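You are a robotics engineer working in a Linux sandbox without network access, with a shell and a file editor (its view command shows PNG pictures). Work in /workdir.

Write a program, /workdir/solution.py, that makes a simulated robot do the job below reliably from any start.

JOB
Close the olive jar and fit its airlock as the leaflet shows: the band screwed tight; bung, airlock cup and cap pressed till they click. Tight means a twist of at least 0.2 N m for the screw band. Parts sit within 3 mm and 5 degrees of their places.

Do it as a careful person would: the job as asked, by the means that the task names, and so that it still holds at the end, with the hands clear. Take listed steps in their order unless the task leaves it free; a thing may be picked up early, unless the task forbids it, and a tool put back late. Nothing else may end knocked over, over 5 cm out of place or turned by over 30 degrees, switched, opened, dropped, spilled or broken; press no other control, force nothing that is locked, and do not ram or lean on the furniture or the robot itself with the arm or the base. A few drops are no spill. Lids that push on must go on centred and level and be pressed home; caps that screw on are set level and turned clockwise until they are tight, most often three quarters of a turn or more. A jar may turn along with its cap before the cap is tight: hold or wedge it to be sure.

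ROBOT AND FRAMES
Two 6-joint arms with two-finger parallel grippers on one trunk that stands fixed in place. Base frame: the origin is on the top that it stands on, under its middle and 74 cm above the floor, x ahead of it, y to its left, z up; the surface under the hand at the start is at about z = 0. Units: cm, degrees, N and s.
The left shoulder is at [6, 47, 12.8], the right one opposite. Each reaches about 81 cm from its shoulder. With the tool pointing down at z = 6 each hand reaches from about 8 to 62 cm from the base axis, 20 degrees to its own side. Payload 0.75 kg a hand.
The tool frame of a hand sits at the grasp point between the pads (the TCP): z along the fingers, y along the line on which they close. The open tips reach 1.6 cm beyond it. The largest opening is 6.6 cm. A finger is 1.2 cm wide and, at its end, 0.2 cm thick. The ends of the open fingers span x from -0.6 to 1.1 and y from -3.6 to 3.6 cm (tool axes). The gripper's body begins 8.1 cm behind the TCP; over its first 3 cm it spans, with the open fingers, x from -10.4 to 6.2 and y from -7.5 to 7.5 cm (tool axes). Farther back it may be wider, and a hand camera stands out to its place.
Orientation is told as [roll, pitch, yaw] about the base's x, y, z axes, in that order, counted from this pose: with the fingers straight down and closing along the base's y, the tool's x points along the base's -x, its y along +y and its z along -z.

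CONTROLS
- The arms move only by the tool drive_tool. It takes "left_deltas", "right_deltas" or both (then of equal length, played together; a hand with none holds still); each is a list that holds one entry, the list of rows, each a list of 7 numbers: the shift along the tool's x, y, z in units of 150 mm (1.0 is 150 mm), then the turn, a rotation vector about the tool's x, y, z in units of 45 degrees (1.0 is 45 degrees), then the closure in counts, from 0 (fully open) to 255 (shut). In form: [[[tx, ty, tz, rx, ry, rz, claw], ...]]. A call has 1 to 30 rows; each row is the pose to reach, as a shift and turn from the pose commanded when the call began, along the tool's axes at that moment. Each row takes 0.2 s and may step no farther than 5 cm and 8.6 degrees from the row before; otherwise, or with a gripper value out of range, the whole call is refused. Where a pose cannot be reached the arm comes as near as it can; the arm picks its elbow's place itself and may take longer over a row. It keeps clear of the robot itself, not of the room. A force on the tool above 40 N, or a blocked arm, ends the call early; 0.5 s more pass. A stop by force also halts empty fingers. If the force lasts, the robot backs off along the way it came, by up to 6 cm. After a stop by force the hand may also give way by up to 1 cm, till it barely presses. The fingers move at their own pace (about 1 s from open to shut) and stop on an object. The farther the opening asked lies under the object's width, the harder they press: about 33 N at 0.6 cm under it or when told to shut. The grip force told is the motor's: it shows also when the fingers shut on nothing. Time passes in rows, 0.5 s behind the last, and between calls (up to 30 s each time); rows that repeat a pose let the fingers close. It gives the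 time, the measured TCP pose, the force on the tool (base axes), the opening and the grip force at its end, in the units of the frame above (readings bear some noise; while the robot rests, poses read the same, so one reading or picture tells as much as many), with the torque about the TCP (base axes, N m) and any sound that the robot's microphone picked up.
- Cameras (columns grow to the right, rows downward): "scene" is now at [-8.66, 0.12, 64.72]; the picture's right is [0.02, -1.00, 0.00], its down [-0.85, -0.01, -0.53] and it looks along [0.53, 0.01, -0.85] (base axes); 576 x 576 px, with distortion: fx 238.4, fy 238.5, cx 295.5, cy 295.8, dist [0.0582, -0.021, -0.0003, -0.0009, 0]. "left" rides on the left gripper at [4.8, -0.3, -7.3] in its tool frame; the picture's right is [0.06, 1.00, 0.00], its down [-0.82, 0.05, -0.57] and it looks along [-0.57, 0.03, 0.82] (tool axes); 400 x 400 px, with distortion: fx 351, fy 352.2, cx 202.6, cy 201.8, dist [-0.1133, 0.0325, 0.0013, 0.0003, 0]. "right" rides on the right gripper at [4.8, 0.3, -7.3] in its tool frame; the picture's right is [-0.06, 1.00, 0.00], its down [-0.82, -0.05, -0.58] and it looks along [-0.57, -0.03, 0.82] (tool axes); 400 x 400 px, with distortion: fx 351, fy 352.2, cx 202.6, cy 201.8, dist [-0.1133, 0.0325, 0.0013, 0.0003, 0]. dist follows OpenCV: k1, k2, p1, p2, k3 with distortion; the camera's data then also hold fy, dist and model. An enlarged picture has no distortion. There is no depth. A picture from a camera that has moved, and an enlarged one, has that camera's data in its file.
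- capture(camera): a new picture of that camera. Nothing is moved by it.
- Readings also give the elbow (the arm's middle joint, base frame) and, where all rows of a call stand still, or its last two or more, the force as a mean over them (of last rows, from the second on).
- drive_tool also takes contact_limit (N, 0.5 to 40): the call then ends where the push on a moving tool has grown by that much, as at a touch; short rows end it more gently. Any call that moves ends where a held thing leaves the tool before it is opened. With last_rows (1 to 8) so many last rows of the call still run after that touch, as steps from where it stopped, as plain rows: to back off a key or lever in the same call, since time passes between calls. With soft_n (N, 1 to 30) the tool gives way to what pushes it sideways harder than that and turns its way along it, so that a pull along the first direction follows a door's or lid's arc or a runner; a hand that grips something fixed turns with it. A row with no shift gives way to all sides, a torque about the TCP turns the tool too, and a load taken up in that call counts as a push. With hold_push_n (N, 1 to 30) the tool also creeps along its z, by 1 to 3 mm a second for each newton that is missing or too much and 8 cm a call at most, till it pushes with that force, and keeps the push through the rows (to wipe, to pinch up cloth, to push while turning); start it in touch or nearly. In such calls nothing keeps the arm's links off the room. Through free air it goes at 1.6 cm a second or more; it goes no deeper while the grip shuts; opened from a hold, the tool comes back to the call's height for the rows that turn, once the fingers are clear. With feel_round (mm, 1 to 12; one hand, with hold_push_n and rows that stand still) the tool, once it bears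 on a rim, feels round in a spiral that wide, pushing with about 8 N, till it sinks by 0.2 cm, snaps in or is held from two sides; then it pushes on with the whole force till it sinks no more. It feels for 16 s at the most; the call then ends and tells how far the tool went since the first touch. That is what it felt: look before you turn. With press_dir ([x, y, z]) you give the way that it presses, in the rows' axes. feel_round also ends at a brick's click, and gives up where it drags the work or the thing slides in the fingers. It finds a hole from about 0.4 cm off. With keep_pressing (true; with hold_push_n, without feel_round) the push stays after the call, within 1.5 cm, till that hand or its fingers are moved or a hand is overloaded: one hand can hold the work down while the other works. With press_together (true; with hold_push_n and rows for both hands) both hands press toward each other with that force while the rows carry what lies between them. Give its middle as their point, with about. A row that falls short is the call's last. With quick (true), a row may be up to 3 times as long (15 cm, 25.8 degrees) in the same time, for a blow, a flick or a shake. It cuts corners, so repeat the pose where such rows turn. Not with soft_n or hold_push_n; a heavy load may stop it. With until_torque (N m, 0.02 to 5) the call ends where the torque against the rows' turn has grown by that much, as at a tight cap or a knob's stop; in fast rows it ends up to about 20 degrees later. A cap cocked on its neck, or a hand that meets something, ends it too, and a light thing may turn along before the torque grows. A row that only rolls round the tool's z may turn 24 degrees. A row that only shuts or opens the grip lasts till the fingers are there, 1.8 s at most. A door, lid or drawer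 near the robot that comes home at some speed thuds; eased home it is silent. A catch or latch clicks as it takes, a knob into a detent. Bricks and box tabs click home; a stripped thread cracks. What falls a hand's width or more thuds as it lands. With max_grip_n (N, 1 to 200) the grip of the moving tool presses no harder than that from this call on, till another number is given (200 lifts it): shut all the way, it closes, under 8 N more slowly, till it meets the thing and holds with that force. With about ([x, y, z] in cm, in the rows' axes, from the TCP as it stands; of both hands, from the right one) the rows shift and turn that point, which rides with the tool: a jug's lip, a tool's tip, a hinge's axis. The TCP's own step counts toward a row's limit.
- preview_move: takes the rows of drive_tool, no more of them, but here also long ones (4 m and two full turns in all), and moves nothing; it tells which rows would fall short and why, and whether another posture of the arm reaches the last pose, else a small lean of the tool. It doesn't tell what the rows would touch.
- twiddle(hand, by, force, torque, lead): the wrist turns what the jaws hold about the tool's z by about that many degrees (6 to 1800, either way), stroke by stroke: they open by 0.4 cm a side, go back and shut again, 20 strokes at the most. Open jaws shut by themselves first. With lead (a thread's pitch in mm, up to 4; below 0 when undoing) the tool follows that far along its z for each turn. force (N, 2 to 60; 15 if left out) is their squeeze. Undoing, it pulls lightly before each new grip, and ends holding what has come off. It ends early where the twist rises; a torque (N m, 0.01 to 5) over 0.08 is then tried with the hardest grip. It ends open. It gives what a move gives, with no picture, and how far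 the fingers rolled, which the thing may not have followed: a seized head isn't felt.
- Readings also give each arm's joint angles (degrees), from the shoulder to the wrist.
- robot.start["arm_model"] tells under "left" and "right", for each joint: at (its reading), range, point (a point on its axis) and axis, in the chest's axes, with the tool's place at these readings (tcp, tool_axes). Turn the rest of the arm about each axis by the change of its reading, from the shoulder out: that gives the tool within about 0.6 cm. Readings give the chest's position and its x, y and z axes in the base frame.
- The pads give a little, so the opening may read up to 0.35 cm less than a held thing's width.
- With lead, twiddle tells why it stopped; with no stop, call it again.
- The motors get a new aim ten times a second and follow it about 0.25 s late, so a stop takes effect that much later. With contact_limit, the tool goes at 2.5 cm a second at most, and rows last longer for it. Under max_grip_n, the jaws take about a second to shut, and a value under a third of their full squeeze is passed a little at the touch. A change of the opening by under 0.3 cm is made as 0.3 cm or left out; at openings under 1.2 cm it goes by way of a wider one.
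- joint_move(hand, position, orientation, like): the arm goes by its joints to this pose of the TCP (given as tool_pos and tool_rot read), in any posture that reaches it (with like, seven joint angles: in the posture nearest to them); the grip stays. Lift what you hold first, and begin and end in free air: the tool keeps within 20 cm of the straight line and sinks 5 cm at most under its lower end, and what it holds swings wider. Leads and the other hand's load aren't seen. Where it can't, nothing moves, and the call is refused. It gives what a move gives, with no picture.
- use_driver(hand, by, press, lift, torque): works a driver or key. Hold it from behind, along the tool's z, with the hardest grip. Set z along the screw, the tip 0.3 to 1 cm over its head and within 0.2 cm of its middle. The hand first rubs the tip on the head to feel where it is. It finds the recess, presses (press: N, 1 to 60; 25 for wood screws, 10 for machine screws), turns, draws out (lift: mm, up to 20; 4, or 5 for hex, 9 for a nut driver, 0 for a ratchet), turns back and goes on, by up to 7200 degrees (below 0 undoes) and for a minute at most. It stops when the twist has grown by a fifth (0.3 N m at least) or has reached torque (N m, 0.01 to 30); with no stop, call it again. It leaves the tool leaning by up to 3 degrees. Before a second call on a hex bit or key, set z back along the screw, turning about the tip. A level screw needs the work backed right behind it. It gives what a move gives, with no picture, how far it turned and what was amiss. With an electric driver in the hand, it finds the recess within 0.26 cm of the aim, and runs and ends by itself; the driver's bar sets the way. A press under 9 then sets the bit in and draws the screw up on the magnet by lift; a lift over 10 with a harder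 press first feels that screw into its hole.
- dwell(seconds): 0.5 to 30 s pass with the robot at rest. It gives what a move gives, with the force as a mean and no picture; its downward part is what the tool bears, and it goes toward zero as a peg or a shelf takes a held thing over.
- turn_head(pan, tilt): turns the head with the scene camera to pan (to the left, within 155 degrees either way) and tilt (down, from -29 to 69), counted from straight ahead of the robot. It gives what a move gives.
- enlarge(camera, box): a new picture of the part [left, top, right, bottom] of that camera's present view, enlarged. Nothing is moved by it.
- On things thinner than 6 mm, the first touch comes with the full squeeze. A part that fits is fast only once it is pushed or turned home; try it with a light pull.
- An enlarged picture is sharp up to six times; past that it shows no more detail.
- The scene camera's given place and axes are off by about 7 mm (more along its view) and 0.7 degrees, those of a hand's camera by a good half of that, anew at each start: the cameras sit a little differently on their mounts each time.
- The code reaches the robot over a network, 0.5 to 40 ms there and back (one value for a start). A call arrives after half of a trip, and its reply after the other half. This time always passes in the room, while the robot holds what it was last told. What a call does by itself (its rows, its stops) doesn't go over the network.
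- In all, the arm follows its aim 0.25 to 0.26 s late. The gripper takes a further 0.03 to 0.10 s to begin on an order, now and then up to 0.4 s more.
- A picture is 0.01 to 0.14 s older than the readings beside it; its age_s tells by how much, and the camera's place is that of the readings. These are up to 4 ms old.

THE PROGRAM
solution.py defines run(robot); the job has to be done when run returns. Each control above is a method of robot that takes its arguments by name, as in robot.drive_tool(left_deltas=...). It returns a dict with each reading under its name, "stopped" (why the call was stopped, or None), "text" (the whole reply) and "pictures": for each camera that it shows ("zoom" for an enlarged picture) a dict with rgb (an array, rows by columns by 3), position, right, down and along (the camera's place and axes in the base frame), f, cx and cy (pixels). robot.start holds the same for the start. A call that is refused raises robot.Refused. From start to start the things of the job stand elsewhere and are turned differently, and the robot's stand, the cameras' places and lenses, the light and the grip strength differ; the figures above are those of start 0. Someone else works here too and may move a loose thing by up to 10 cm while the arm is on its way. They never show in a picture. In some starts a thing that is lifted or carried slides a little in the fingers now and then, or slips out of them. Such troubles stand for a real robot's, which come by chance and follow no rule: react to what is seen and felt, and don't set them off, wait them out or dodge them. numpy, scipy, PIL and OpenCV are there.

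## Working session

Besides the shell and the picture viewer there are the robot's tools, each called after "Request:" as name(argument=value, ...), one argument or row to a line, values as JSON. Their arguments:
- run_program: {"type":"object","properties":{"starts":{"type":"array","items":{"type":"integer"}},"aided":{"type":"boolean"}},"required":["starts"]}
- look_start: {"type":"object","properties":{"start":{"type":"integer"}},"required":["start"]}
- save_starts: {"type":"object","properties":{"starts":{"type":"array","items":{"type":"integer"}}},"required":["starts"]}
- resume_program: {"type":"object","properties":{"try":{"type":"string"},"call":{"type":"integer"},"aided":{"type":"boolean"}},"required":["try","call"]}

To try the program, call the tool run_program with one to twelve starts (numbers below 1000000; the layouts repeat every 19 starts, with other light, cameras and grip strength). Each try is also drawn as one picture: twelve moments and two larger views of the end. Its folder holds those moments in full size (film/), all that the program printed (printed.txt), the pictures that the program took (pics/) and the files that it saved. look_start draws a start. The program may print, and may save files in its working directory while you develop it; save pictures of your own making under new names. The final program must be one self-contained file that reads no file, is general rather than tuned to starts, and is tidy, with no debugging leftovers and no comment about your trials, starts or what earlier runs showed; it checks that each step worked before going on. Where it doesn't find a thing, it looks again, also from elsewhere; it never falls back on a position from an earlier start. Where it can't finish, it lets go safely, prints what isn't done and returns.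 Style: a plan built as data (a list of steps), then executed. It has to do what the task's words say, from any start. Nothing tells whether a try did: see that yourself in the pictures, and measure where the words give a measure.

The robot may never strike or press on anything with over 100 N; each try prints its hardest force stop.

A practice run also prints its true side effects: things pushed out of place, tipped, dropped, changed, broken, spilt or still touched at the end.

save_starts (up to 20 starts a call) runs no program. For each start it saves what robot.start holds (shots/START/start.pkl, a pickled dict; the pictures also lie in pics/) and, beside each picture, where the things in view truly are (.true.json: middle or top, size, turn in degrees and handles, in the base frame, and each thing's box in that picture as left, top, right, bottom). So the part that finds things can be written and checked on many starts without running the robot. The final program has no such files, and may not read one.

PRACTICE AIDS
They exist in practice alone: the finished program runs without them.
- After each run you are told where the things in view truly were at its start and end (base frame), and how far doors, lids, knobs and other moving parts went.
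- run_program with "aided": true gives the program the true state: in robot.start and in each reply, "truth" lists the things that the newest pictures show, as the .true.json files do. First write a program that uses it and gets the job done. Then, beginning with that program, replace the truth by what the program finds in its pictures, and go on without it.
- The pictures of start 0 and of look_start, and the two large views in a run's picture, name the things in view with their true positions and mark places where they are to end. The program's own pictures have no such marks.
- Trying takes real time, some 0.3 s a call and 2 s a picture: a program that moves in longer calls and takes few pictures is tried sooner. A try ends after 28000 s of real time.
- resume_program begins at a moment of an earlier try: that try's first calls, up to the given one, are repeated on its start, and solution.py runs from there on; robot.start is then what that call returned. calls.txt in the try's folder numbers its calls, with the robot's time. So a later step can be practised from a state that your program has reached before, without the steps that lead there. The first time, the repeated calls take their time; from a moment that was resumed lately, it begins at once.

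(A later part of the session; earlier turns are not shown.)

```bash
cd /workdir && grep -v "fit#" runs/080_start437/log.txt | awk -F'[][ ]' '$2>=318 && $2<=420' | cut -c1-220; echo; grep -v "fit#" runs/080_start428/log.txt | awk -F'[][ ]' '$2>=88 && $2<=125' | cut -c1-200; echo;  grep -v "fit#" runs/080_start426/log.txt | awk -F'[][ ]' '$2>=284 && $2<=325' | cut -c1-220
```

```text
[319 639] align right cup
[322 643]    TRUE weight [-0.1  0.1 14.4] tilt 0; cup [-1.  -1.5 23.5] tilt 1
[327 655]    TRUE cup [ 0.2  0.1 23.5] tilt 3
[327 655] TROUBLE the right arm does not reach its goal
[327 655] start_afresh 8
[330 660]    TRUE cup [ 0.4  0.5 25.7] tilt 2
[330 660] set_down right cup
[334 675] STOP stopped in row 7 (right hand): the force on the tool changed by as much as was asked; the commanded pose now lies on the row's line, as far along as the tool got
[339 682]    TRUE bung [ 0.1  0.  18.4] tilt 0
[341 682]    TRUE lid [ 0.1  0.  17.2] tilt 0
[341 682] SURVEY jar[33.97 -1.57]s0:0.83 cap[ 26.69 -31.63]s0:0.98 float[22.48  1.79]s0:0.98 cup[ 11.88 -15.64]s90:0.96 fix 156
[341 682] put cup
[341 682] take right cup
[351 716] approach right cup
[353 722]    TRUE cup [ -0.8 -10.4  27. ] tilt 3
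[353 722] align right cup
[356 730]    TRUE cup [-0.7 -1.2 24. ] tilt 1
[362 743]    TRUE cup [ 0.2  0.1 23.8] tilt 1
[365 753] bear 2.09 0.0 went [ 0.08  0.08 -1.32] F [1.8, -0.5, 8.2]
[366 753]    TRUE cup [ 0.3  0.4 22.3] tilt 8
[366 753] GAUGE cup held [-0.06 -0.06  0.98] slant 7.7 sup 0.76 w 3.5
[369 760] in_place cup
[369 760] come_over cup
[371 763]    TRUE cup [ 0.1  0.  21.5] tilt 0
[375 768]    TRUE band [ 0.   0.  16.2] tilt 0 yaw 106.0
[375 768] GAUGE cup free [0.09 0.01 0.  ] slant 0.7 sup 0.82 w 4.99
[375 768] click cup
[375 768] come_over cup
[376 771] press right 3.15 8.0
[381 779] bear 1.65 8.0 went [-0.07 -0.09 -1.33] F [0.4, 1.1, 16.3]
[382 780] TEXT heard: snap
[384 783] put float
[384 783] take right float
[384 783] TROUBLE there is no free way for the right arm
[384 783] start_afresh 10
[389 791]    TRUE cup [ 0.1  0.  21.4] tilt 0
[391 791]    TRUE weight [-0.1  0.1 14.4] tilt 0
[392 791] SURVEY jar[33.9  -1.57]s0:0.80 float[22.48  1.77]s0:0.98 cap[ 26.69 -31.62]s0:0.98 fix 156
[392 791] put float
[392 791] take right float
[400 812] approach right float
[402 818]    TRUE float [ 0.9 -5.9 33. ] tilt 1
[402 818] align right float
[405 823]    TRUE float [ 0.2  0.1 28.1] tilt 1
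[412 836]    TRUE float [ 0.  -0.1 27.4] tilt 0
[417 846]    TRUE float [ 0.  0. 27.] tilt 0
[418 849] bear 2.81 0.0 went [ 0.07  0.22 -3.06] F [0.4, 1.1, 3.6]
[419 849]    TRUE float [ 0.   0.2 24. ] tilt 2; bung [ 0.1  0.  18.4] tilt 0
[419 849] GAUGE float held [-0.1   0.06  1.85] slant 1.8 sup 0.97 w 2.17

[91 161]    TRUE lid [-0.2 -0.1 18.3] tilt 1
[92 164] bear 1.00 4.0 went [ 0.01  0.04 -1.08] F [1.9, 2.8, 10.3]
[93 164]    TRUE lid [-0.2  0.  17.2] tilt 1
[93 164] GAUGE lid held [-0.05  0.02 -0.08] slant 0.3 sup 0.76 w 2.43
[96 170] in_place lid
[96 170] come_over lid
[98 172] GAUGE lid free [-0.12 -0.25  0.04] slant 5.6 sup 0.72 w 3.44
[98 172] TROUBLE the lid does not lie in its place
[98 172] start_afresh 3
[106 181] SURVEY jar[20.18 -5.24]s0:0.85 float[ 33.5  -36.65]s0:0.98 bung[ 14.09 -29.47]s0:0.98 cap[ 24.58 -31.95]s0:0.95 band[20.49 23.86]s0:0.95 cup[  1.85 -33.43]s90:0.91 fix 156
[106 181] put lid
[106 181] in_place lid
[106 181] come_over lid
[111 198] GAUGE lid free [-0.01 -0.    0.08] slant 0.3 sup 0.95 w 4.05
[111 198] put band
[111 198] take left band
[120 217] approach left band
[123 226]    TRUE band [ 1.4 -1.3 25.2] tilt 9 yaw 109.0
[123 226] align left band

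[285 560]    TRUE bung [ 0.1  0.1 18.4] tilt 0
[292 574] STOP stopped in row 4 (right hand): the held thing left the tool; the commanded pose is now the measured one
[292 574] TROUBLE the right hand has lost what it held
[292 574] start_afresh 8
[300 582] SURVEY jar[30.43 -7.81]s0:0.71 cap[ 20.91 -21.28]s0:0.95 float[ 28.25 -34.09]s0:0.93 fix 156
[300 582] put cup
[311 606] relay
[311 606] take right cup
[325 634] set_down right cup
```

```bash
cd /workdir && cat src/[a-y]_*.py > solution.py && python3 -m py_compile solution.py && awk 'length>120{print FILENAME": "FNR}' solution.py; wc -l solution.py; python3 -m pyflakes solution.py 2>&1 | head; grep -n -i -E "truth|debug|open\(|pickle|start [0-9]|TODO|XXX" solution.py; cat > /tmp/unused.py <<'E'
import ast,re,collections
src=open('/workdir/solution.py').read(); t=ast.parse(src)
names=set()
for n in ast.walk(t):
    if isinstance(n,(ast.FunctionDef,ast.ClassDef)): names.add(n.name)
    elif isinstance(n,ast.Name) and isinstance(n.ctx,ast.Store): names.add(n.id)
    elif isinstance(n,ast.Attribute) and isinstance(n.ctx,ast.Store): names.add(n.attr)
    elif isinstance(n,ast.alias): names.add((n.asname or n.name))
    elif isinstance(n,ast.arg): names.add(n.arg)
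c=collections.Counter(re.findall(r'\w+',src))
print([n for n in names if c[n]<2])
E
python3 /tmp/unused.py; cp solution.py /tmp/final_081.py; cp -r src /tmp/src_081
```

```text
1966 solution.py
python3.13: No module named pyflakes
['run']
```

```bash
cd /workdir && cat src/c_vision.py src/d_chart.py
```

```text
# ---------------------------------------------------------------- vision

CLIPPED = 5.55                  # the log of the brightest that a camera shows


def unclipped(logs, white, wooden=1.0):
    """Red over green, blue over green and red; what the camera has clipped of wood is made up from its blue."""
    red, green, blue = np.moveaxis(logs, -1, 0)
    green = green + wooden * ramp(green, CLIPPED - 0.05, CLIPPED) * np.maximum(blue - white[1] - green, 0.0)
    red = red + wooden * ramp(red, CLIPPED - 0.05, CLIPPED) * np.maximum(green + white[0] - red, 0.0)
    return np.stack([red - green, blue - green, red], -1)


class View:
    """A picture with its camera; white is the table's log colour as this camera sees it."""

    def __init__(self, picture, white=(0.18, -0.38, 5.4)):
        self.rgb = np.asarray(picture["rgb"])
        self.eye = np.array(picture["position"], float)
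        u, _, v = np.linalg.svd(np.column_stack([picture[k] for k in ("right", "down", "along")]))
        self.axes = u @ v
        self.focal = np.array([picture["f"], picture.get("fy", picture["f"])], float)
        self.centre = np.array([picture["cx"], picture["cy"]], float)
        self.lens = np.array(picture.get("dist", np.zeros(5)), float)
        self.size = np.array(self.rgb.shape[1::-1])
        self.white = np.array(white)
        self.fingers = []

    def project(self, points):
        local = (np.asarray(points, float) - self.eye) @ self.axes
        xy = local[..., :2] / np.maximum(local[..., 2:], 0.1)
        x, y = xy[..., 0], xy[..., 1]
        k1, k2, p1, p2, _ = self.lens
        r2 = np.minimum(x * x + y * y, 3.0)
        gain = 1 + k1 * r2 + k2 * r2 * r2
        bent = np.stack([x * gain + 2 * p1 * x * y + p2 * (r2 + 2 * x * x),
                         y * gain + 2 * p2 * x * y + p1 * (r2 + 2 * y * y)], -1)
        return bent * self.focal + self.centre

    def rays(self, pixels):
        xy = (np.asarray(pixels, float).reshape(-1, 1, 2) - self.centre) / self.focal
        xy = cv2.undistortPoints(xy, np.eye(3), self.lens).reshape(-1, 2)
        return unit(np.column_stack([xy, np.ones(len(xy))]) @ self.axes.T)

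    def on_level(self, pixels, height):
        rays = self.rays(pixels)
        return self.eye + rays * ((height - self.eye[2]) / np.minimum(rays[:, 2:], -1e-3))

    def scale(self, point):
        """Pixels to the cm at a point."""
        return self.focal[0] / max((point - self.eye) @ self.axes[:, 2], 0.1)

    def inside(self, pixels, margin=0.0):
        return np.all((pixels >= margin) & (pixels <= self.size - 1 - margin), axis=-1)

    def around(self, points):
        """The piece of the view that holds the points."""
        pixels = np.clip(self.project(points), 0, self.size - 1).astype(int)
        low, high = np.maximum(pixels.min(0) - 8, 0), pixels.max(0) + 8
        piece = copy(self)
        piece.rgb, piece.centre = self.rgb[low[1]:high[1], low[0]:high[0]], self.centre - low
        piece.size = np.array(piece.rgb.shape[1::-1])
        piece.fingers = [(*plane, outline - np.float32(low)) for *plane, outline in self.fingers]
        return piece

    def logs(self, blur):
        return np.log(cv2.GaussianBlur(self.rgb.astype(np.float32), (0, 0), blur) + 6.0)

    def tones(self, logs):
        """Red over green, blue over green and the brightness of each pixel, against the table's."""
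        bluest = min(self.white @ (-1, 1, 1) + 0.3, CLIPPED - 0.06)
        return unclipped(logs, self.white, 1.0 - ramp(logs[..., 2], bluest, bluest + 0.08)) - self.white

    def likeness(self, logs, tint):
        """How much each pixel looks like a tint (None: like the black fingers), from 0 to 1."""
        if tint is None:
            return 1.0 - ramp(logs.max(-1), 4.45, 5.0)
        chroma = self.tones(logs)[..., :2]
        if tint[0] > 0.0 > tint[1]:
            missing_red = np.maximum(chroma[..., 1] * tint[0] / tint[1] - chroma[..., 0], 0.0)
            chroma[..., 0] += ramp(logs[..., 0], CLIPPED - 0.05, CLIPPED) * missing_red
        strength, way = np.hypot(*tint[:2]), unit(tint[:2])
        along, across = chroma @ way / strength, chroma @ (way[1], -way[0])
        width = 0.06 + 0.2 * strength * np.maximum(along, 1.0)
        return (ramp(along, 0.25, 0.6) * (1 - ramp(along, 2.0, 2.6)) * np.exp(-(across / width) ** 4 / 2)
                * ramp(logs.max(-1) - min(self.white[2], CLIPPED), tint[2] - 0.4, tint[2]))

    def behind_fingers(self, points):
        hidden = np.zeros(len(points), bool)
        for normal, offset, outline in self.fingers:
            pixels = self.project(points)
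            covered = [cv2.pointPolygonTest(outline, (float(u), float(v)), True) > -4 for u, v in pixels]
            hidden |= np.array(covered, bool) & (points @ normal > offset)
        return hidden


@dataclass
class Edges:
    """Samples along a model's visible edges; side tells on which side of the picture's normal a tint lies."""
    points: np.ndarray
    tangents: np.ndarray
    tints: list
    side: np.ndarray

    def keep(self, mask):
        return Edges(self.points[mask], self.tangents[mask], self.tints, self.side[:, mask])

    def in_picture(self, view):
        pixels = view.project(self.points)
        along = unit(view.project(self.points + 0.01 * self.tangents) - pixels)
        return pixels, np.column_stack([along[:, 1], -along[:, 0]])


@dataclass
class Body:
    """Parts stacked on one axis, as (name, height of its foot), and where they stand.

    Support is the share of its outline that a picture has shown, detail that of the creases within it."""
    parts: tuple
    pos: np.ndarray
    axis: np.ndarray = field(default_factory=UP.copy)
    support: float = 0.0
    detail: float = 0.0
    squash: np.ndarray = field(default_factory=np.eye(3).copy)

    def at(self, height):
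        return self.pos + height * self.axis

    @property
    def span(self):
        heights = [z + foot for name, foot in self.parts for _, z in SHAPES[name].profile]
        return min(heights), max(heights)

    @property
    def middle(self):
        return self.at(np.mean(self.span))

    @property
    def radius(self):
        return max(SHAPES[name].radius for name, _ in self.parts)

    @property
    def slant(self):
        return angle(UP, self.axis)

    @property
    def name(self):
        return self.parts[-1][0]

    @property
    def lying(self):
        return sideways(self.axis) > 0.5

    @property
    def upset(self):
        """Whether it lies otherwise than usual."""
        return abs(self.slant - SHAPES[self.parts[0][0]].rests[0]) > 20.0

    @property
    def rest(self):
        """The slant, near its own, at which it can rest on a level top; None if it must be leaning on something."""
        return next((rest for rest in SHAPES[self.name].rests if abs(rest - self.slant) < 9.0), None)

    @property
    def loose(self):
        """Whether it is down on the table rather than on the jar."""
        return self.pos[2] < 8.0

    @property
    def credit(self):
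        """How well it matched the picture; the outline alone may not tell which way up it is."""
        return self.support + 0.6 * self.detail

    def frame(self):
        return turn(swing(UP, self.axis)) if self.axis[2] > -0.999 else np.diag([1.0, -1.0, -1.0])

    def moved(self, shift=0.0, rotation=np.eye(3), about=None):
        about = self.middle if about is None else about
        return replace(self, pos=about + rotation @ (self.pos - about) + shift, axis=rotation @ self.axis,
                       squash=rotation @ self.squash @ rotation.T)

    def moved_to(self, spot):
        return self.moved(flat(spot - self.middle))

    def hull(self):
        ring = np.array([heading(a) for a in range(0, 360, 30)]) @ self.frame().T * self.radius
        return np.vstack([ring + self.at(z) for z in self.span])

    def faces(self):
        """Rows of r, z, dr, dz and the part's number, one for each cone or ring of the surface."""
        rows = []
        for number, (name, foot) in enumerate(self.parts):
            corners = np.array(SHAPES[name].profile, float) + (0, foot)
            steps = np.roll(corners, -1, 0) - corners
            rows += [(*c, *s, number) for c, s in zip(corners, steps) if c[0] + abs(s[0]) > 0]
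        return np.array(rows)

    def cast(self, eye, rays):
        """Distance to the first hit of each ray, and the number of the part hit (-1: none)."""
        inverse = np.linalg.inv(self.squash @ self.frame())
        o, d = inverse @ (eye - self.pos), rays @ inverse.T
        r, z, dr, dz, number = self.faces().T
        dx, dy, dh = d[:, :1], d[:, 1:2], d[:, 2:]
        level = np.abs(dz) < 1e-6
        slope = dr / np.where(level, 1.0, dz)
        r0, r1 = r + slope * (o[2] - z), slope * dh
        a, b, c = dx * dx + dy * dy - r1 * r1, o[0] * dx + o[1] * dy - r0 * r1, o[0] ** 2 + o[1] ** 2 - r0 * r0
        with np.errstate(all="ignore"):
            root = np.sqrt(b * b - a * c)
            t = np.where(level, (z - o[2]) / dh, np.array([(-b - root) / a, (-b + root) / a]))
            share = np.where(level, (np.hypot(o[0] + t * dx, o[1] + t * dy) - r) / dr, (o[2] + t * dh - z) / dz)
            t = np.where((share >= 0) & (share <= 1) & (t > 0), t, np.inf).min(0)
        nearest = t.min(1)
        return nearest, np.where(np.isfinite(nearest), number[t.argmin(1)], -1)

    def edges(self, view, others=(), margin=3):
        """Creases and contours that the view shows."""
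        frame, scale = self.squash @ self.frame(), view.scale(self.middle)
        eye = np.linalg.solve(frame, view.eye - self.pos)
        pitch = max(0.05 * self.radius, 1.5 / scale)
        points, tangents = [], []
        faces = self.faces()
        for r, z, dr, dz, _ in faces:
            if r > 0:
                a = np.linspace(0, 2 * np.pi, int(2 * np.pi * r / pitch) + 6, endpoint=False)
                points.append(np.column_stack([r * np.cos(a), r * np.sin(a), np.full(len(a), z)]))
                tangents.append(np.column_stack([-np.sin(a), np.cos(a), 0 * a]))
            cosine = (r + dr / dz * (eye[2] - z)) / max(np.hypot(*eye[:2]), 1e-6) if abs(dz) > 1e-6 else 2.0
            count = int(np.hypot(dr, dz) / pitch)
            if abs(cosine) < 1 and count:
                share = (np.arange(count)[:, None] + 0.5) / count
                for sign in (1, -1):
                    out = heading(bearing(eye) + sign * np.degrees(np.arccos(cosine)))
                    points.append((r + share * dr) * out + (z + share * dz) * UP)
                    tangents.append(np.tile(unit(dr * out + dz * UP), (count, 1)))
        points, tangents = np.vstack(points) @ frame.T + self.pos, np.vstack(tangents) @ frame.T
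        distance = np.linalg.norm(points - view.eye, axis=1)
        across = unit(np.cross(tangents, points - view.eye)) * 0.004
        seen = np.maximum(*(self.cast(view.eye, unit(points + s * across - view.eye))[0] for s in (1, -1)))
        keep = (seen > distance - 0.05) & view.inside(view.project(points), margin)
        points, tangents, across, distance = points[keep], tangents[keep], across[keep] * 15, distance[keep]
        keep = ~view.behind_fingers(points)
        for other in others:
            for s in (1, -1):
                keep &= other.cast(view.eye, unit(points + s * across - view.eye))[0] > distance
        edges = Edges(points[keep], tangents[keep], [SHAPES[name].tint for name, _ in self.parts],
                      np.zeros((len(self.parts), keep.sum())))
        if keep.any():
            pixels, normals = edges.in_picture(view)
            for s in (1, -1):
                hit = self.cast(view.eye, view.rays(pixels + s * normals * 0.05 * scale))[1]
                edges.side += s * (hit == np.arange(len(self.parts))[:, None])
        return edges


@dataclass
class Fingers:
    """The outline of the two open finger ends, as a model to be fitted like a body."""
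    pos: np.ndarray
    axes: np.ndarray
    opening: float
    support: float = 0.0
    detail: float = 0.0
    radius: float = 1.5

    @property
    def middle(self):
        return self.pos + FINGER_TIP * self.axes[:, 2]

    def moved(self, shift=0.0, rotation=np.eye(3)):
        return replace(self, pos=self.middle + rotation @ (self.pos - self.middle) + shift, axes=rotation @ self.axes)

    def corner(self, side, x, outer, back):
        """A point on a finger's long edge, so far back from the tip."""
        y = self.opening / 2 + outer * (0.2 + 0.27 * back)
        return self.pos + self.axes @ (x * (0.5 + 0.21 * back), side * y, FINGER_TIP - back)

    def edges(self, view, others=(), margin=3):
        points, tangents = [], []
        for side in (1, -1):
            outline = [self.corner(side, *c) for c in ((1, 1, 2), (1, 1, 0), (1, 0, 0), (-1, 0, 0), (-1, 0, 2.5))]
            for a, b in zip(outline, outline[1:]):
                count = int(np.linalg.norm(b - a) / 0.06)
                points.append(a + (b - a) * (np.arange(count)[:, None] + 0.5) / count)
                tangents.append(np.tile(side * unit(b - a), (count, 1)))
        edges = Edges(np.vstack(points), np.vstack(tangents), [None], np.ones((1, sum(map(len, points)))))
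        return edges.keep(view.inside(view.project(edges.points), margin))

    def shadows(self, view):
        """For each finger: the half space behind its inner face, and its outline in the view."""
        result = []
        for side in (1, -1):
            corners = [self.corner(side, x, outer, back) for x in (1, -1) for outer in (0, 1) for back in (0, 5)]
            normal = side * self.axes[:, 1]
            outline = cv2.convexHull(view.project(np.array(corners)).astype(np.float32))
            result.append((normal, self.pos @ normal + self.opening / 2 - 0.1, outline))
        return result


FINGER_TIP = 1.6


def search(view, model, reach, rise, others=()):
    """Slide the model by up to reach, and about rise in height, to where tints and edges agree best."""
    scale = view.scale(model.middle)
    edges = model.edges(view, margin=-reach * scale)
    if len(edges.points) < 10:
        return model
    shrink = min(1.0, 22.0 / (scale * min(model.radius, 2.0)))
    logs = cv2.resize(view.logs(0.5 / shrink), None, fx=shrink, fy=shrink, interpolation=cv2.INTER_LINEAR)
    free = np.ones(logs.shape[:2], np.uint8)
    for other in others:
        rays = view.rays((np.argwhere(free < 2)[:, ::-1] + 0.5) / shrink - 0.5)
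        free &= (other.cast(view.eye, rays)[1] < 0).reshape(free.shape)
    free = cv2.erode(free, np.ones((5, 5), np.uint8), borderValue=0)
    span = int(reach * scale * shrink) + 2
    pad = 2 * span + 2

    def window(image, pixel):
        u, v = np.clip(np.round(pixel).astype(int) + pad - span, 0, np.array(image.shape[::-1]) - 2 * span - 1)
        return image[v:v + 2 * span + 1, u:u + 2 * span + 1]

    gx, gy = (cv2.Sobel(logs, cv2.CV_32F, *order, scale=1.0) for order in ((1, 0), (0, 1)))
    slopes = [np.pad(free * (np.tanh(np.linalg.norm(gx * np.cos(a) + gy * np.sin(a), axis=2))
< truncated lines 326-349 >
...(higher / rise) ** 2)
        v, u = np.unravel_index(score.argmax(), score.shape)
        if score[v, u] > best:
            best = score[v, u]
            pixel = view.project(model.middle) + np.array([u - span, v - span]) / shrink
            found = model.moved(view.eye + view.rays(pixel)[0] * (np.linalg.norm(ray) + farther) - model.middle)
    return found


def nearest_edges(view, logs, edges, width):
    """For each sample: the offset along its normal to the best edge, and how far to trust it."""
    pixels, normals = edges.in_picture(view)
    steps = np.arange(-2 * width - 2.5, 2 * width + 2.6, 0.5)
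    grid = pixels[:, None] + steps[:, None] * normals[:, None]
    strip = np.stack([map_coordinates(logs[..., c], (grid[..., 1], grid[..., 0]), order=1, mode="nearest")
                      for c in range(3)], -1)
    contrast = np.linalg.norm(strip[:, 4:] - strip[:, :-4], axis=2)
    slope = np.linalg.norm(np.exp(strip[:, 4:]) - np.exp(strip[:, :-4]), axis=2)
    strength = contrast / (contrast + 0.15)
    for tint, side in zip(edges.tints, edges.side):
        like = view.likeness(strip, tint)
        like = np.pad(like, ((0, 0), (4, 4)), mode="edge")
        strength += 0.7 * np.maximum(side[:, None] * (like[:, 12:] - like[:, :-12]), 0) * ramp(contrast, 0.03, 0.1)
    peak = np.zeros_like(slope, bool)
    peak[:, 1:-1] = (slope[:, 1:-1] >= slope[:, :-2]) & (slope[:, 1:-1] > slope[:, 2:])
    steps = steps[2:-2]
    merit = peak * strength * np.exp(-0.5 * (steps / width) ** 2)
    rows, best = np.arange(len(pixels)), np.clip(merit.argmax(1), 1, len(steps) - 2)
    before, here, after = (slope[rows, best + k] for k in (-1, 0, 1))
    offset = steps[best] + np.clip(0.25 * (before - after) / np.minimum(before - 2 * here + after, -1e-9), -0.5, 0.5)
    return offset, np.minimum(strength[rows, best], 1.0) * peak[rows, best] * ramp(contrast[rows, best], 0.03, 0.08)


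def refine(view, model, lean, others=(), within=1.0):
    """Fit the model to the picture's edges: its place within about so many cm, its axis within about lean degrees."""
    fine = np.clip(view.scale(model.middle) / 45.0, 0.7, 1.6)
    coarse = max(view.scale(model.middle) * min(model.radius, 2.0) / 14.0, 1.5 * fine)
    prior = np.diag(np.r_[np.ones(3) * within, [lean] * 3] ** -2.0)
    total, logs = np.zeros(6), view.logs(0.8 * fine)
    for width in np.r_[np.geomspace(coarse, 1.2 * fine, 7), [1.2 * fine] * 2]:
        edges = model.edges(view, others)
        if len(edges.points) < 10:
            return replace(model, support=0.0, detail=0.0)
        offset, trust = nearest_edges(view, logs, edges, width)
        pixels, normals = edges.in_picture(view)
        pull = np.column_stack([((view.project(edges.points + 0.01 * e) - pixels) * normals).sum(1) / 0.01
                                for e in np.eye(3)])
        jacobian = np.column_stack([pull, np.radians(np.cross(edges.points - model.middle, pull))])
        step = np.zeros(6)
        for _ in range(5):
            weight = trust / (1 + ((offset - jacobian @ step) / (0.6 * width)) ** 2) / (2 * fine) ** 2
            step = np.linalg.solve(jacobian.T * weight @ jacobian + prior, jacobian.T * weight @ offset - prior @ total)
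        total += step
        model = model.moved(step[:3], turn(step[3:]))
    outline, near = np.abs(edges.side).max(0) > 0, np.abs(offset) < 1.5 * fine
    whole = np.abs(model.edges(view, margin=-1000).side).max(0).sum()
    support = ramp(trust, 0.2, 0.6)[near & outline].sum() / max(outline.sum(), 0.25 * whole, 1)
    detail = ramp(trust, 0.15, 0.4)[near & ~outline].sum() / max((~outline).sum(), 10)
    return replace(model, support=float(support), detail=float(detail))


def fit(view, model, reach, rise, lean, others=()):
    guesses = (model, search(view, model, reach, rise, others))
    return max((refine(view, guess, lean, others, min(reach / 2, 1.0)) for guess in guesses), key=lambda m: m.support)


def best_fit(view, guesses, reach, lean, others=()):
    """The first guess's fit if it is a good one, else the best of them all; a wide swing needs more support."""
    best = fit(view, guesses[0], reach, 0.7 * reach, 3.0, others)
    most = best.support + 0.08 if fill(view, best, others) > 0.3 else 0.5
    for guess in guesses:
        if most > 0.88:
            break
        body = fit(view, guess, 1.5, 1.0, lean, others)
        merit = body.support - 0.005 * max(angle(body.axis, guesses[0].axis) - 10.0, 0.0)
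        if merit > most and fill(view, body, others) > 0.5:
            best, most = body, merit
    return best


def second_guess(view, seen):
    """The body as it was fitted, unless it fits clearly better upside down or leaning on something."""
    flipped = seen.moved(0.0, turn((180.0, 0.0, 0.0)))
    others = [fit(view, flipped, 1.5, 1.0, 4.0)]
    for way, azimuth in product((seen, flipped), range(0, 360, 90)) if seen.support < 0.75 else ():
        leaning = fit(view, way.moved(0.0, turn(18.0 * heading(azimuth))), 1.5, 1.0, 8.0)
        others += [leaning] * (leaning.support > 0.82)
    return max([seen] + others, key=lambda body: body.credit + 0.1 * (body is seen))


def off_thread(view, rim, lean, others):
    """The jar's rim, given a fit that may have caught on the thread under it, which looks much the same."""
    ray, level = unit(rim.middle - view.eye), rim.moved(0.0, turn(swing(rim.axis, UP)))
    guesses = [level.moved(higher * unit(UP - ray[2] * ray) + farther * ray)
               for higher in (0.2, 0.45) for farther in (-0.4, 0.3)]
    return max([rim] + [refine(view, guess, lean, others, 0.5) for guess in guesses],
               key=lambda body: body.support + fill(view, body, others) + 0.05 * (body is rim))


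def fill(view, body, others=()):
    """How much of the top part's visible face has its tint."""
    corners = np.clip(view.project(body.hull()), 0, view.size - 1)
    pixels = np.stack(np.meshgrid(*np.linspace(corners.min(0), corners.max(0), 40).T), -1).reshape(-1, 2)
    rays = view.rays(pixels)
    distance, number = body.cast(view.eye, rays)
    seen = number == len(body.parts) - 1
    for other in others:
        seen &= other.cast(view.eye, rays)[0] > distance
    seen[seen] = ~view.behind_fingers(view.eye + rays[seen] * distance[seen, None])
    u, v = np.round(pixels[seen]).astype(int).T
    return float(view.likeness(view.logs(1.5)[v, u], SHAPES[body.name].tint).sum() / max(seen.sum(), 10))


def table_white(view):
    """Log colour of the wooden top, which fills most of the bright part of the view."""
    logs = view.logs(1.5)[::4, ::4].reshape(-1, 3)
    grid = np.stack(np.meshgrid(*(np.arange(0, n, 4) for n in view.size)), -1).reshape(-1, 2)
    spots = view.on_level(grid, 0.0)
    top = (spots[:, 0] > 0) & (spots[:, 0] < 55) & (np.abs(spots[:, 1]) < 50) & (logs[:, 0] > 4.6)
    colour = unclipped(logs, view.white, logs[:, 2] < CLIPPED - 0.05)
    top &= colour[:, 1] < -0.2
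    return np.median(colour[top], axis=0) if top.sum() > 200 else view.white



# ---------------------------------------------------------------- finding things on the table

CELL = 0.25
TABLE = np.stack(np.meshgrid(np.arange(-14, 72, CELL), np.arange(-74, 74, CELL), 0.0, indexing="ij"), -1)[:, :, 0]
LEAFLET_WIDTH, LEAFLET_DEPTH, LEAFLET_HEIGHT = 42.0, 19.5, 27.0


def reshaped(mask, operation, radius):
    kernel = cv2.getStructuringElement(cv2.MORPH_ELLIPSE, (2 * int(radius / CELL) + 1,) * 2)
    return cv2.morphologyEx(mask.astype(np.uint8), operation, kernel) > 0


def patches(mask, least, most=np.inf):
    """The connected patches of a mask whose area lies in that range, the largest first."""
    labels = cv2.connectedComponents(mask.astype(np.uint8))[1]
    areas = np.bincount(labels.ravel()) * CELL ** 2
    return [labels == k for k in np.argsort(-areas) if k and least < areas[k] < most]


def spanned(mask):
    """The convex hull of a mask."""
    filled = np.zeros(mask.shape, np.uint8)
    if mask.any():
        cv2.fillConvexPoly(filled, cv2.convexHull(cv2.findNonZero(mask.astype(np.uint8))), 1)
    return filled > 0


class Chart:
    """The table top as one view shows it; bulk is what is neither wood nor small enough to be a part."""

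    def __init__(self, view):
        self.view = view
        pixels = view.project(TABLE).astype(np.float32)
        self.seen = view.inside(pixels, 2) & ((TABLE - view.eye) @ view.axes[:, 2] > 5.0)
        self.logs = cv2.remap(view.logs(1.0), pixels, None, cv2.INTER_LINEAR)
        self.red, self.blue, self.light = np.moveaxis(view.tones(self.logs), -1, 0)
        wood = self.seen & (np.abs(self.red) < 0.16) & (np.abs(self.blue) < 0.18) & (self.light > -0.5)
        self.wood = np.any(patches(reshaped(wood, cv2.MORPH_OPEN, 0.5), 60.0) + [np.zeros_like(wood)], axis=0)
        self.bulk = reshaped(~self.wood, cv2.MORPH_OPEN, 4.0)

    def lifted(self, point, height):
        """Where the view's ray to a point has that height."""
        eye = self.view.eye
        return eye + (point - eye) * (height - eye[2]) / (point[2] - eye[2])

    def resting(self, name, slant, azimuth, point):
        """The part resting on the table with its middle in the direction of a point."""
        body = Body(((name, 0.0),), SHAPES[name].foot_height(slant) * UP, slanted(slant, azimuth))
        return body.moved(self.lifted(point, body.middle[2]) - body.middle)

    def identify(self, name, patch):
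        """The attitude and place in which the part explains a patch best; its support tells how well."""
        point, near = TABLE[patch].mean(0), reshaped(patch, cv2.MORPH_DILATE, 3.0) & self.seen
        view = self.view.around(spread(self.lifted(point, 1.5)[None], 7.5))

        def overlap(body):
            covered = body.cast(view.eye, unit(TABLE[near] - view.eye))[1] >= 0
            return (covered & patch[near]).sum() / (covered | patch[near]).sum()

        def fitted(guess, reach):
            body = fit(view, guess, reach, 1.0, 10.0 if guess.lying else 3.0 if close else 1.0)
            return replace(self.resting(name, guess.slant, bearing(body.axis), body.middle), detail=body.detail,
                           support=(body.support + overlap(body)) / 2 - 0.06 * guess.upset)

        found, close = [], view.eye[2] < 25.0
        for slant in SHAPES[name].rests:
            guesses = [self.resting(name, slant, a, point) for a in range(0, 360, 30 if slant % 180 else 360)]
            for guess in sorted(guesses, key=overlap, reverse=True)[:12 if close else 4]:
                if overlap(guess) > 0.3 and not any(body.support > 0.85 and body.detail > 0.55 for body in found):
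                    found.append(fitted(guess, 1.2))
        best = max(found, key=lambda body: body.credit, default=None)
        if best and best.lying and best.support > 0.6:
            ends = [fitted(best.moved(0.0, turn(end * UP)), 2.2) for end in (0, 180)]
            best = max([best] + ends, key=lambda body: body.support + 0.15 * body.detail)
        return best

    def parts(self, names, room):
        """All that may be one of the named parts, leaving out the jar's neck and what is on it."""
        free = ~self.bulk
        for height in np.linspace(14.5, room.stack_top, 10):
            middle = self.lifted(room.things["jar"].at(height), 0.0)
            free &= np.linalg.norm(TABLE - middle, axis=2) > 2.6 * self.view.eye[2] / (self.view.eye[2] - height)
        found = []
        for name in names:
            like = (self.view.likeness(self.logs, SHAPES[name].tint) > 0.5) & free
            like = reshaped(like, cv2.MORPH_CLOSE, 0.5)
            found += [self.identify(name, patch) for patch in patches(like, 3.0, 60.0)[:3]]
        return [body for body in found if body and body.support > 0.68 and room.plausible(body)]

    def jars(self, known):
        """All that may be the jar: the outline of its glass round a patch of dark olives or a known place."""
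        green = self.seen & (np.abs(self.blue) < 0.25) & (np.abs(self.red + 0.13) < 0.17)
        places, found = list(known), []
        for dark in (-0.55, -0.35):
            olives = reshaped(reshaped(green & (self.light < dark), cv2.MORPH_CLOSE, 1.0), cv2.MORPH_OPEN, 3.0)
            places += [flat(self.lifted(TABLE[patch].mean(0), 9.0)) for patch in patches(olives, 50.0, 400.0)
                       if np.median(self.light[patch]) > -1.2 and np.median(self.red[patch]) < -0.04]
        for place in places:
            guess = Body((("glass", 0.0),), place)
            shown = self.view.inside(self.view.project(guess.hull())).mean()
            if shown > 0.7:
                glass = fit(self.view.around(spread(guess.hull(), 5.0)), guess, 3.5, 1.5, 0.1)
                foot = flat(self.lifted(glass.at(16.5), 16.5))
                found.append(Body((("jar", 0.0),), foot, support=shown * glass.support))
        return [jar for jar in found if jar.support > 0.55]

    def holder(self):
        """The wooden block, told by its dark hole, as a column."""
        for patch in patches(self.seen & (self.light < -0.6), 0.3, 3.0):
            ring = reshaped(patch, cv2.MORPH_DILATE, 1.75) & ~reshaped(patch, cv2.MORPH_DILATE, 0.75)
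            if self.wood[ring].mean() > 0.85 and np.median(self.red[ring]) > 0.03:
                return [(*self.lifted(TABLE[patch].mean(0), 2.2)[:2], 4.6, 2.2)]
        return []

    def leaflet(self):
        """The tent of white card behind the edge that faces the robot, as columns.

        Its corners show rounded off, and an end may be hidden unless bare wood lies beyond it."""
        paper = self.bulk & self.seen & (self.blue > 0.12) & ((self.light > -0.35) | (self.logs[..., 0] > 5.4))
        paper &= spanned(self.wood)
        for patch in patches(reshaped(reshaped(paper, cv2.MORPH_CLOSE, 2.0), cv2.MORPH_OPEN, 3.0), 100.0)[:1]:
            hull = cv2.approxPolyDP(cv2.convexHull(np.float32(TABLE[patch][:, :2])), 1.0, True)[:, 0]
            corners = np.column_stack([hull, np.zeros(len(hull))])
            left, right = max(zip(corners, np.roll(corners, -1, 0)), key=lambda ends: ends[0][1] - ends[1][1])
            along, missing = unit(right - left), max(LEAFLET_WIDTH - sideways(right - left), 6.0)
            bare = self.wood[np.linalg.norm(TABLE - right - 7.0 * along, axis=2) < 2.5].sum() * CELL ** 2 > 17.5
            return [(*(foot + share * LEAFLET_DEPTH * np.cross(UP, along))[:2], 1.5,
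                     LEAFLET_HEIGHT * min(1.15 - abs(2 * share - 1), 1.0))
                    for foot in np.linspace(left - missing * along, right + (6.0 if bare else missing) * along, 22)
                    for share in np.linspace(0.02, 0.98, 7)]
        return []


def sorted_out(candidates):
    """The best candidate for each part, no two of them in one place."""
    things = {}
    for body in sorted(candidates, key=lambda body: -body.support):
        if all(np.linalg.norm(body.middle - other.middle) > 2.5 for other in things.values()):
            things.setdefault(body.name, body)
    return things
```

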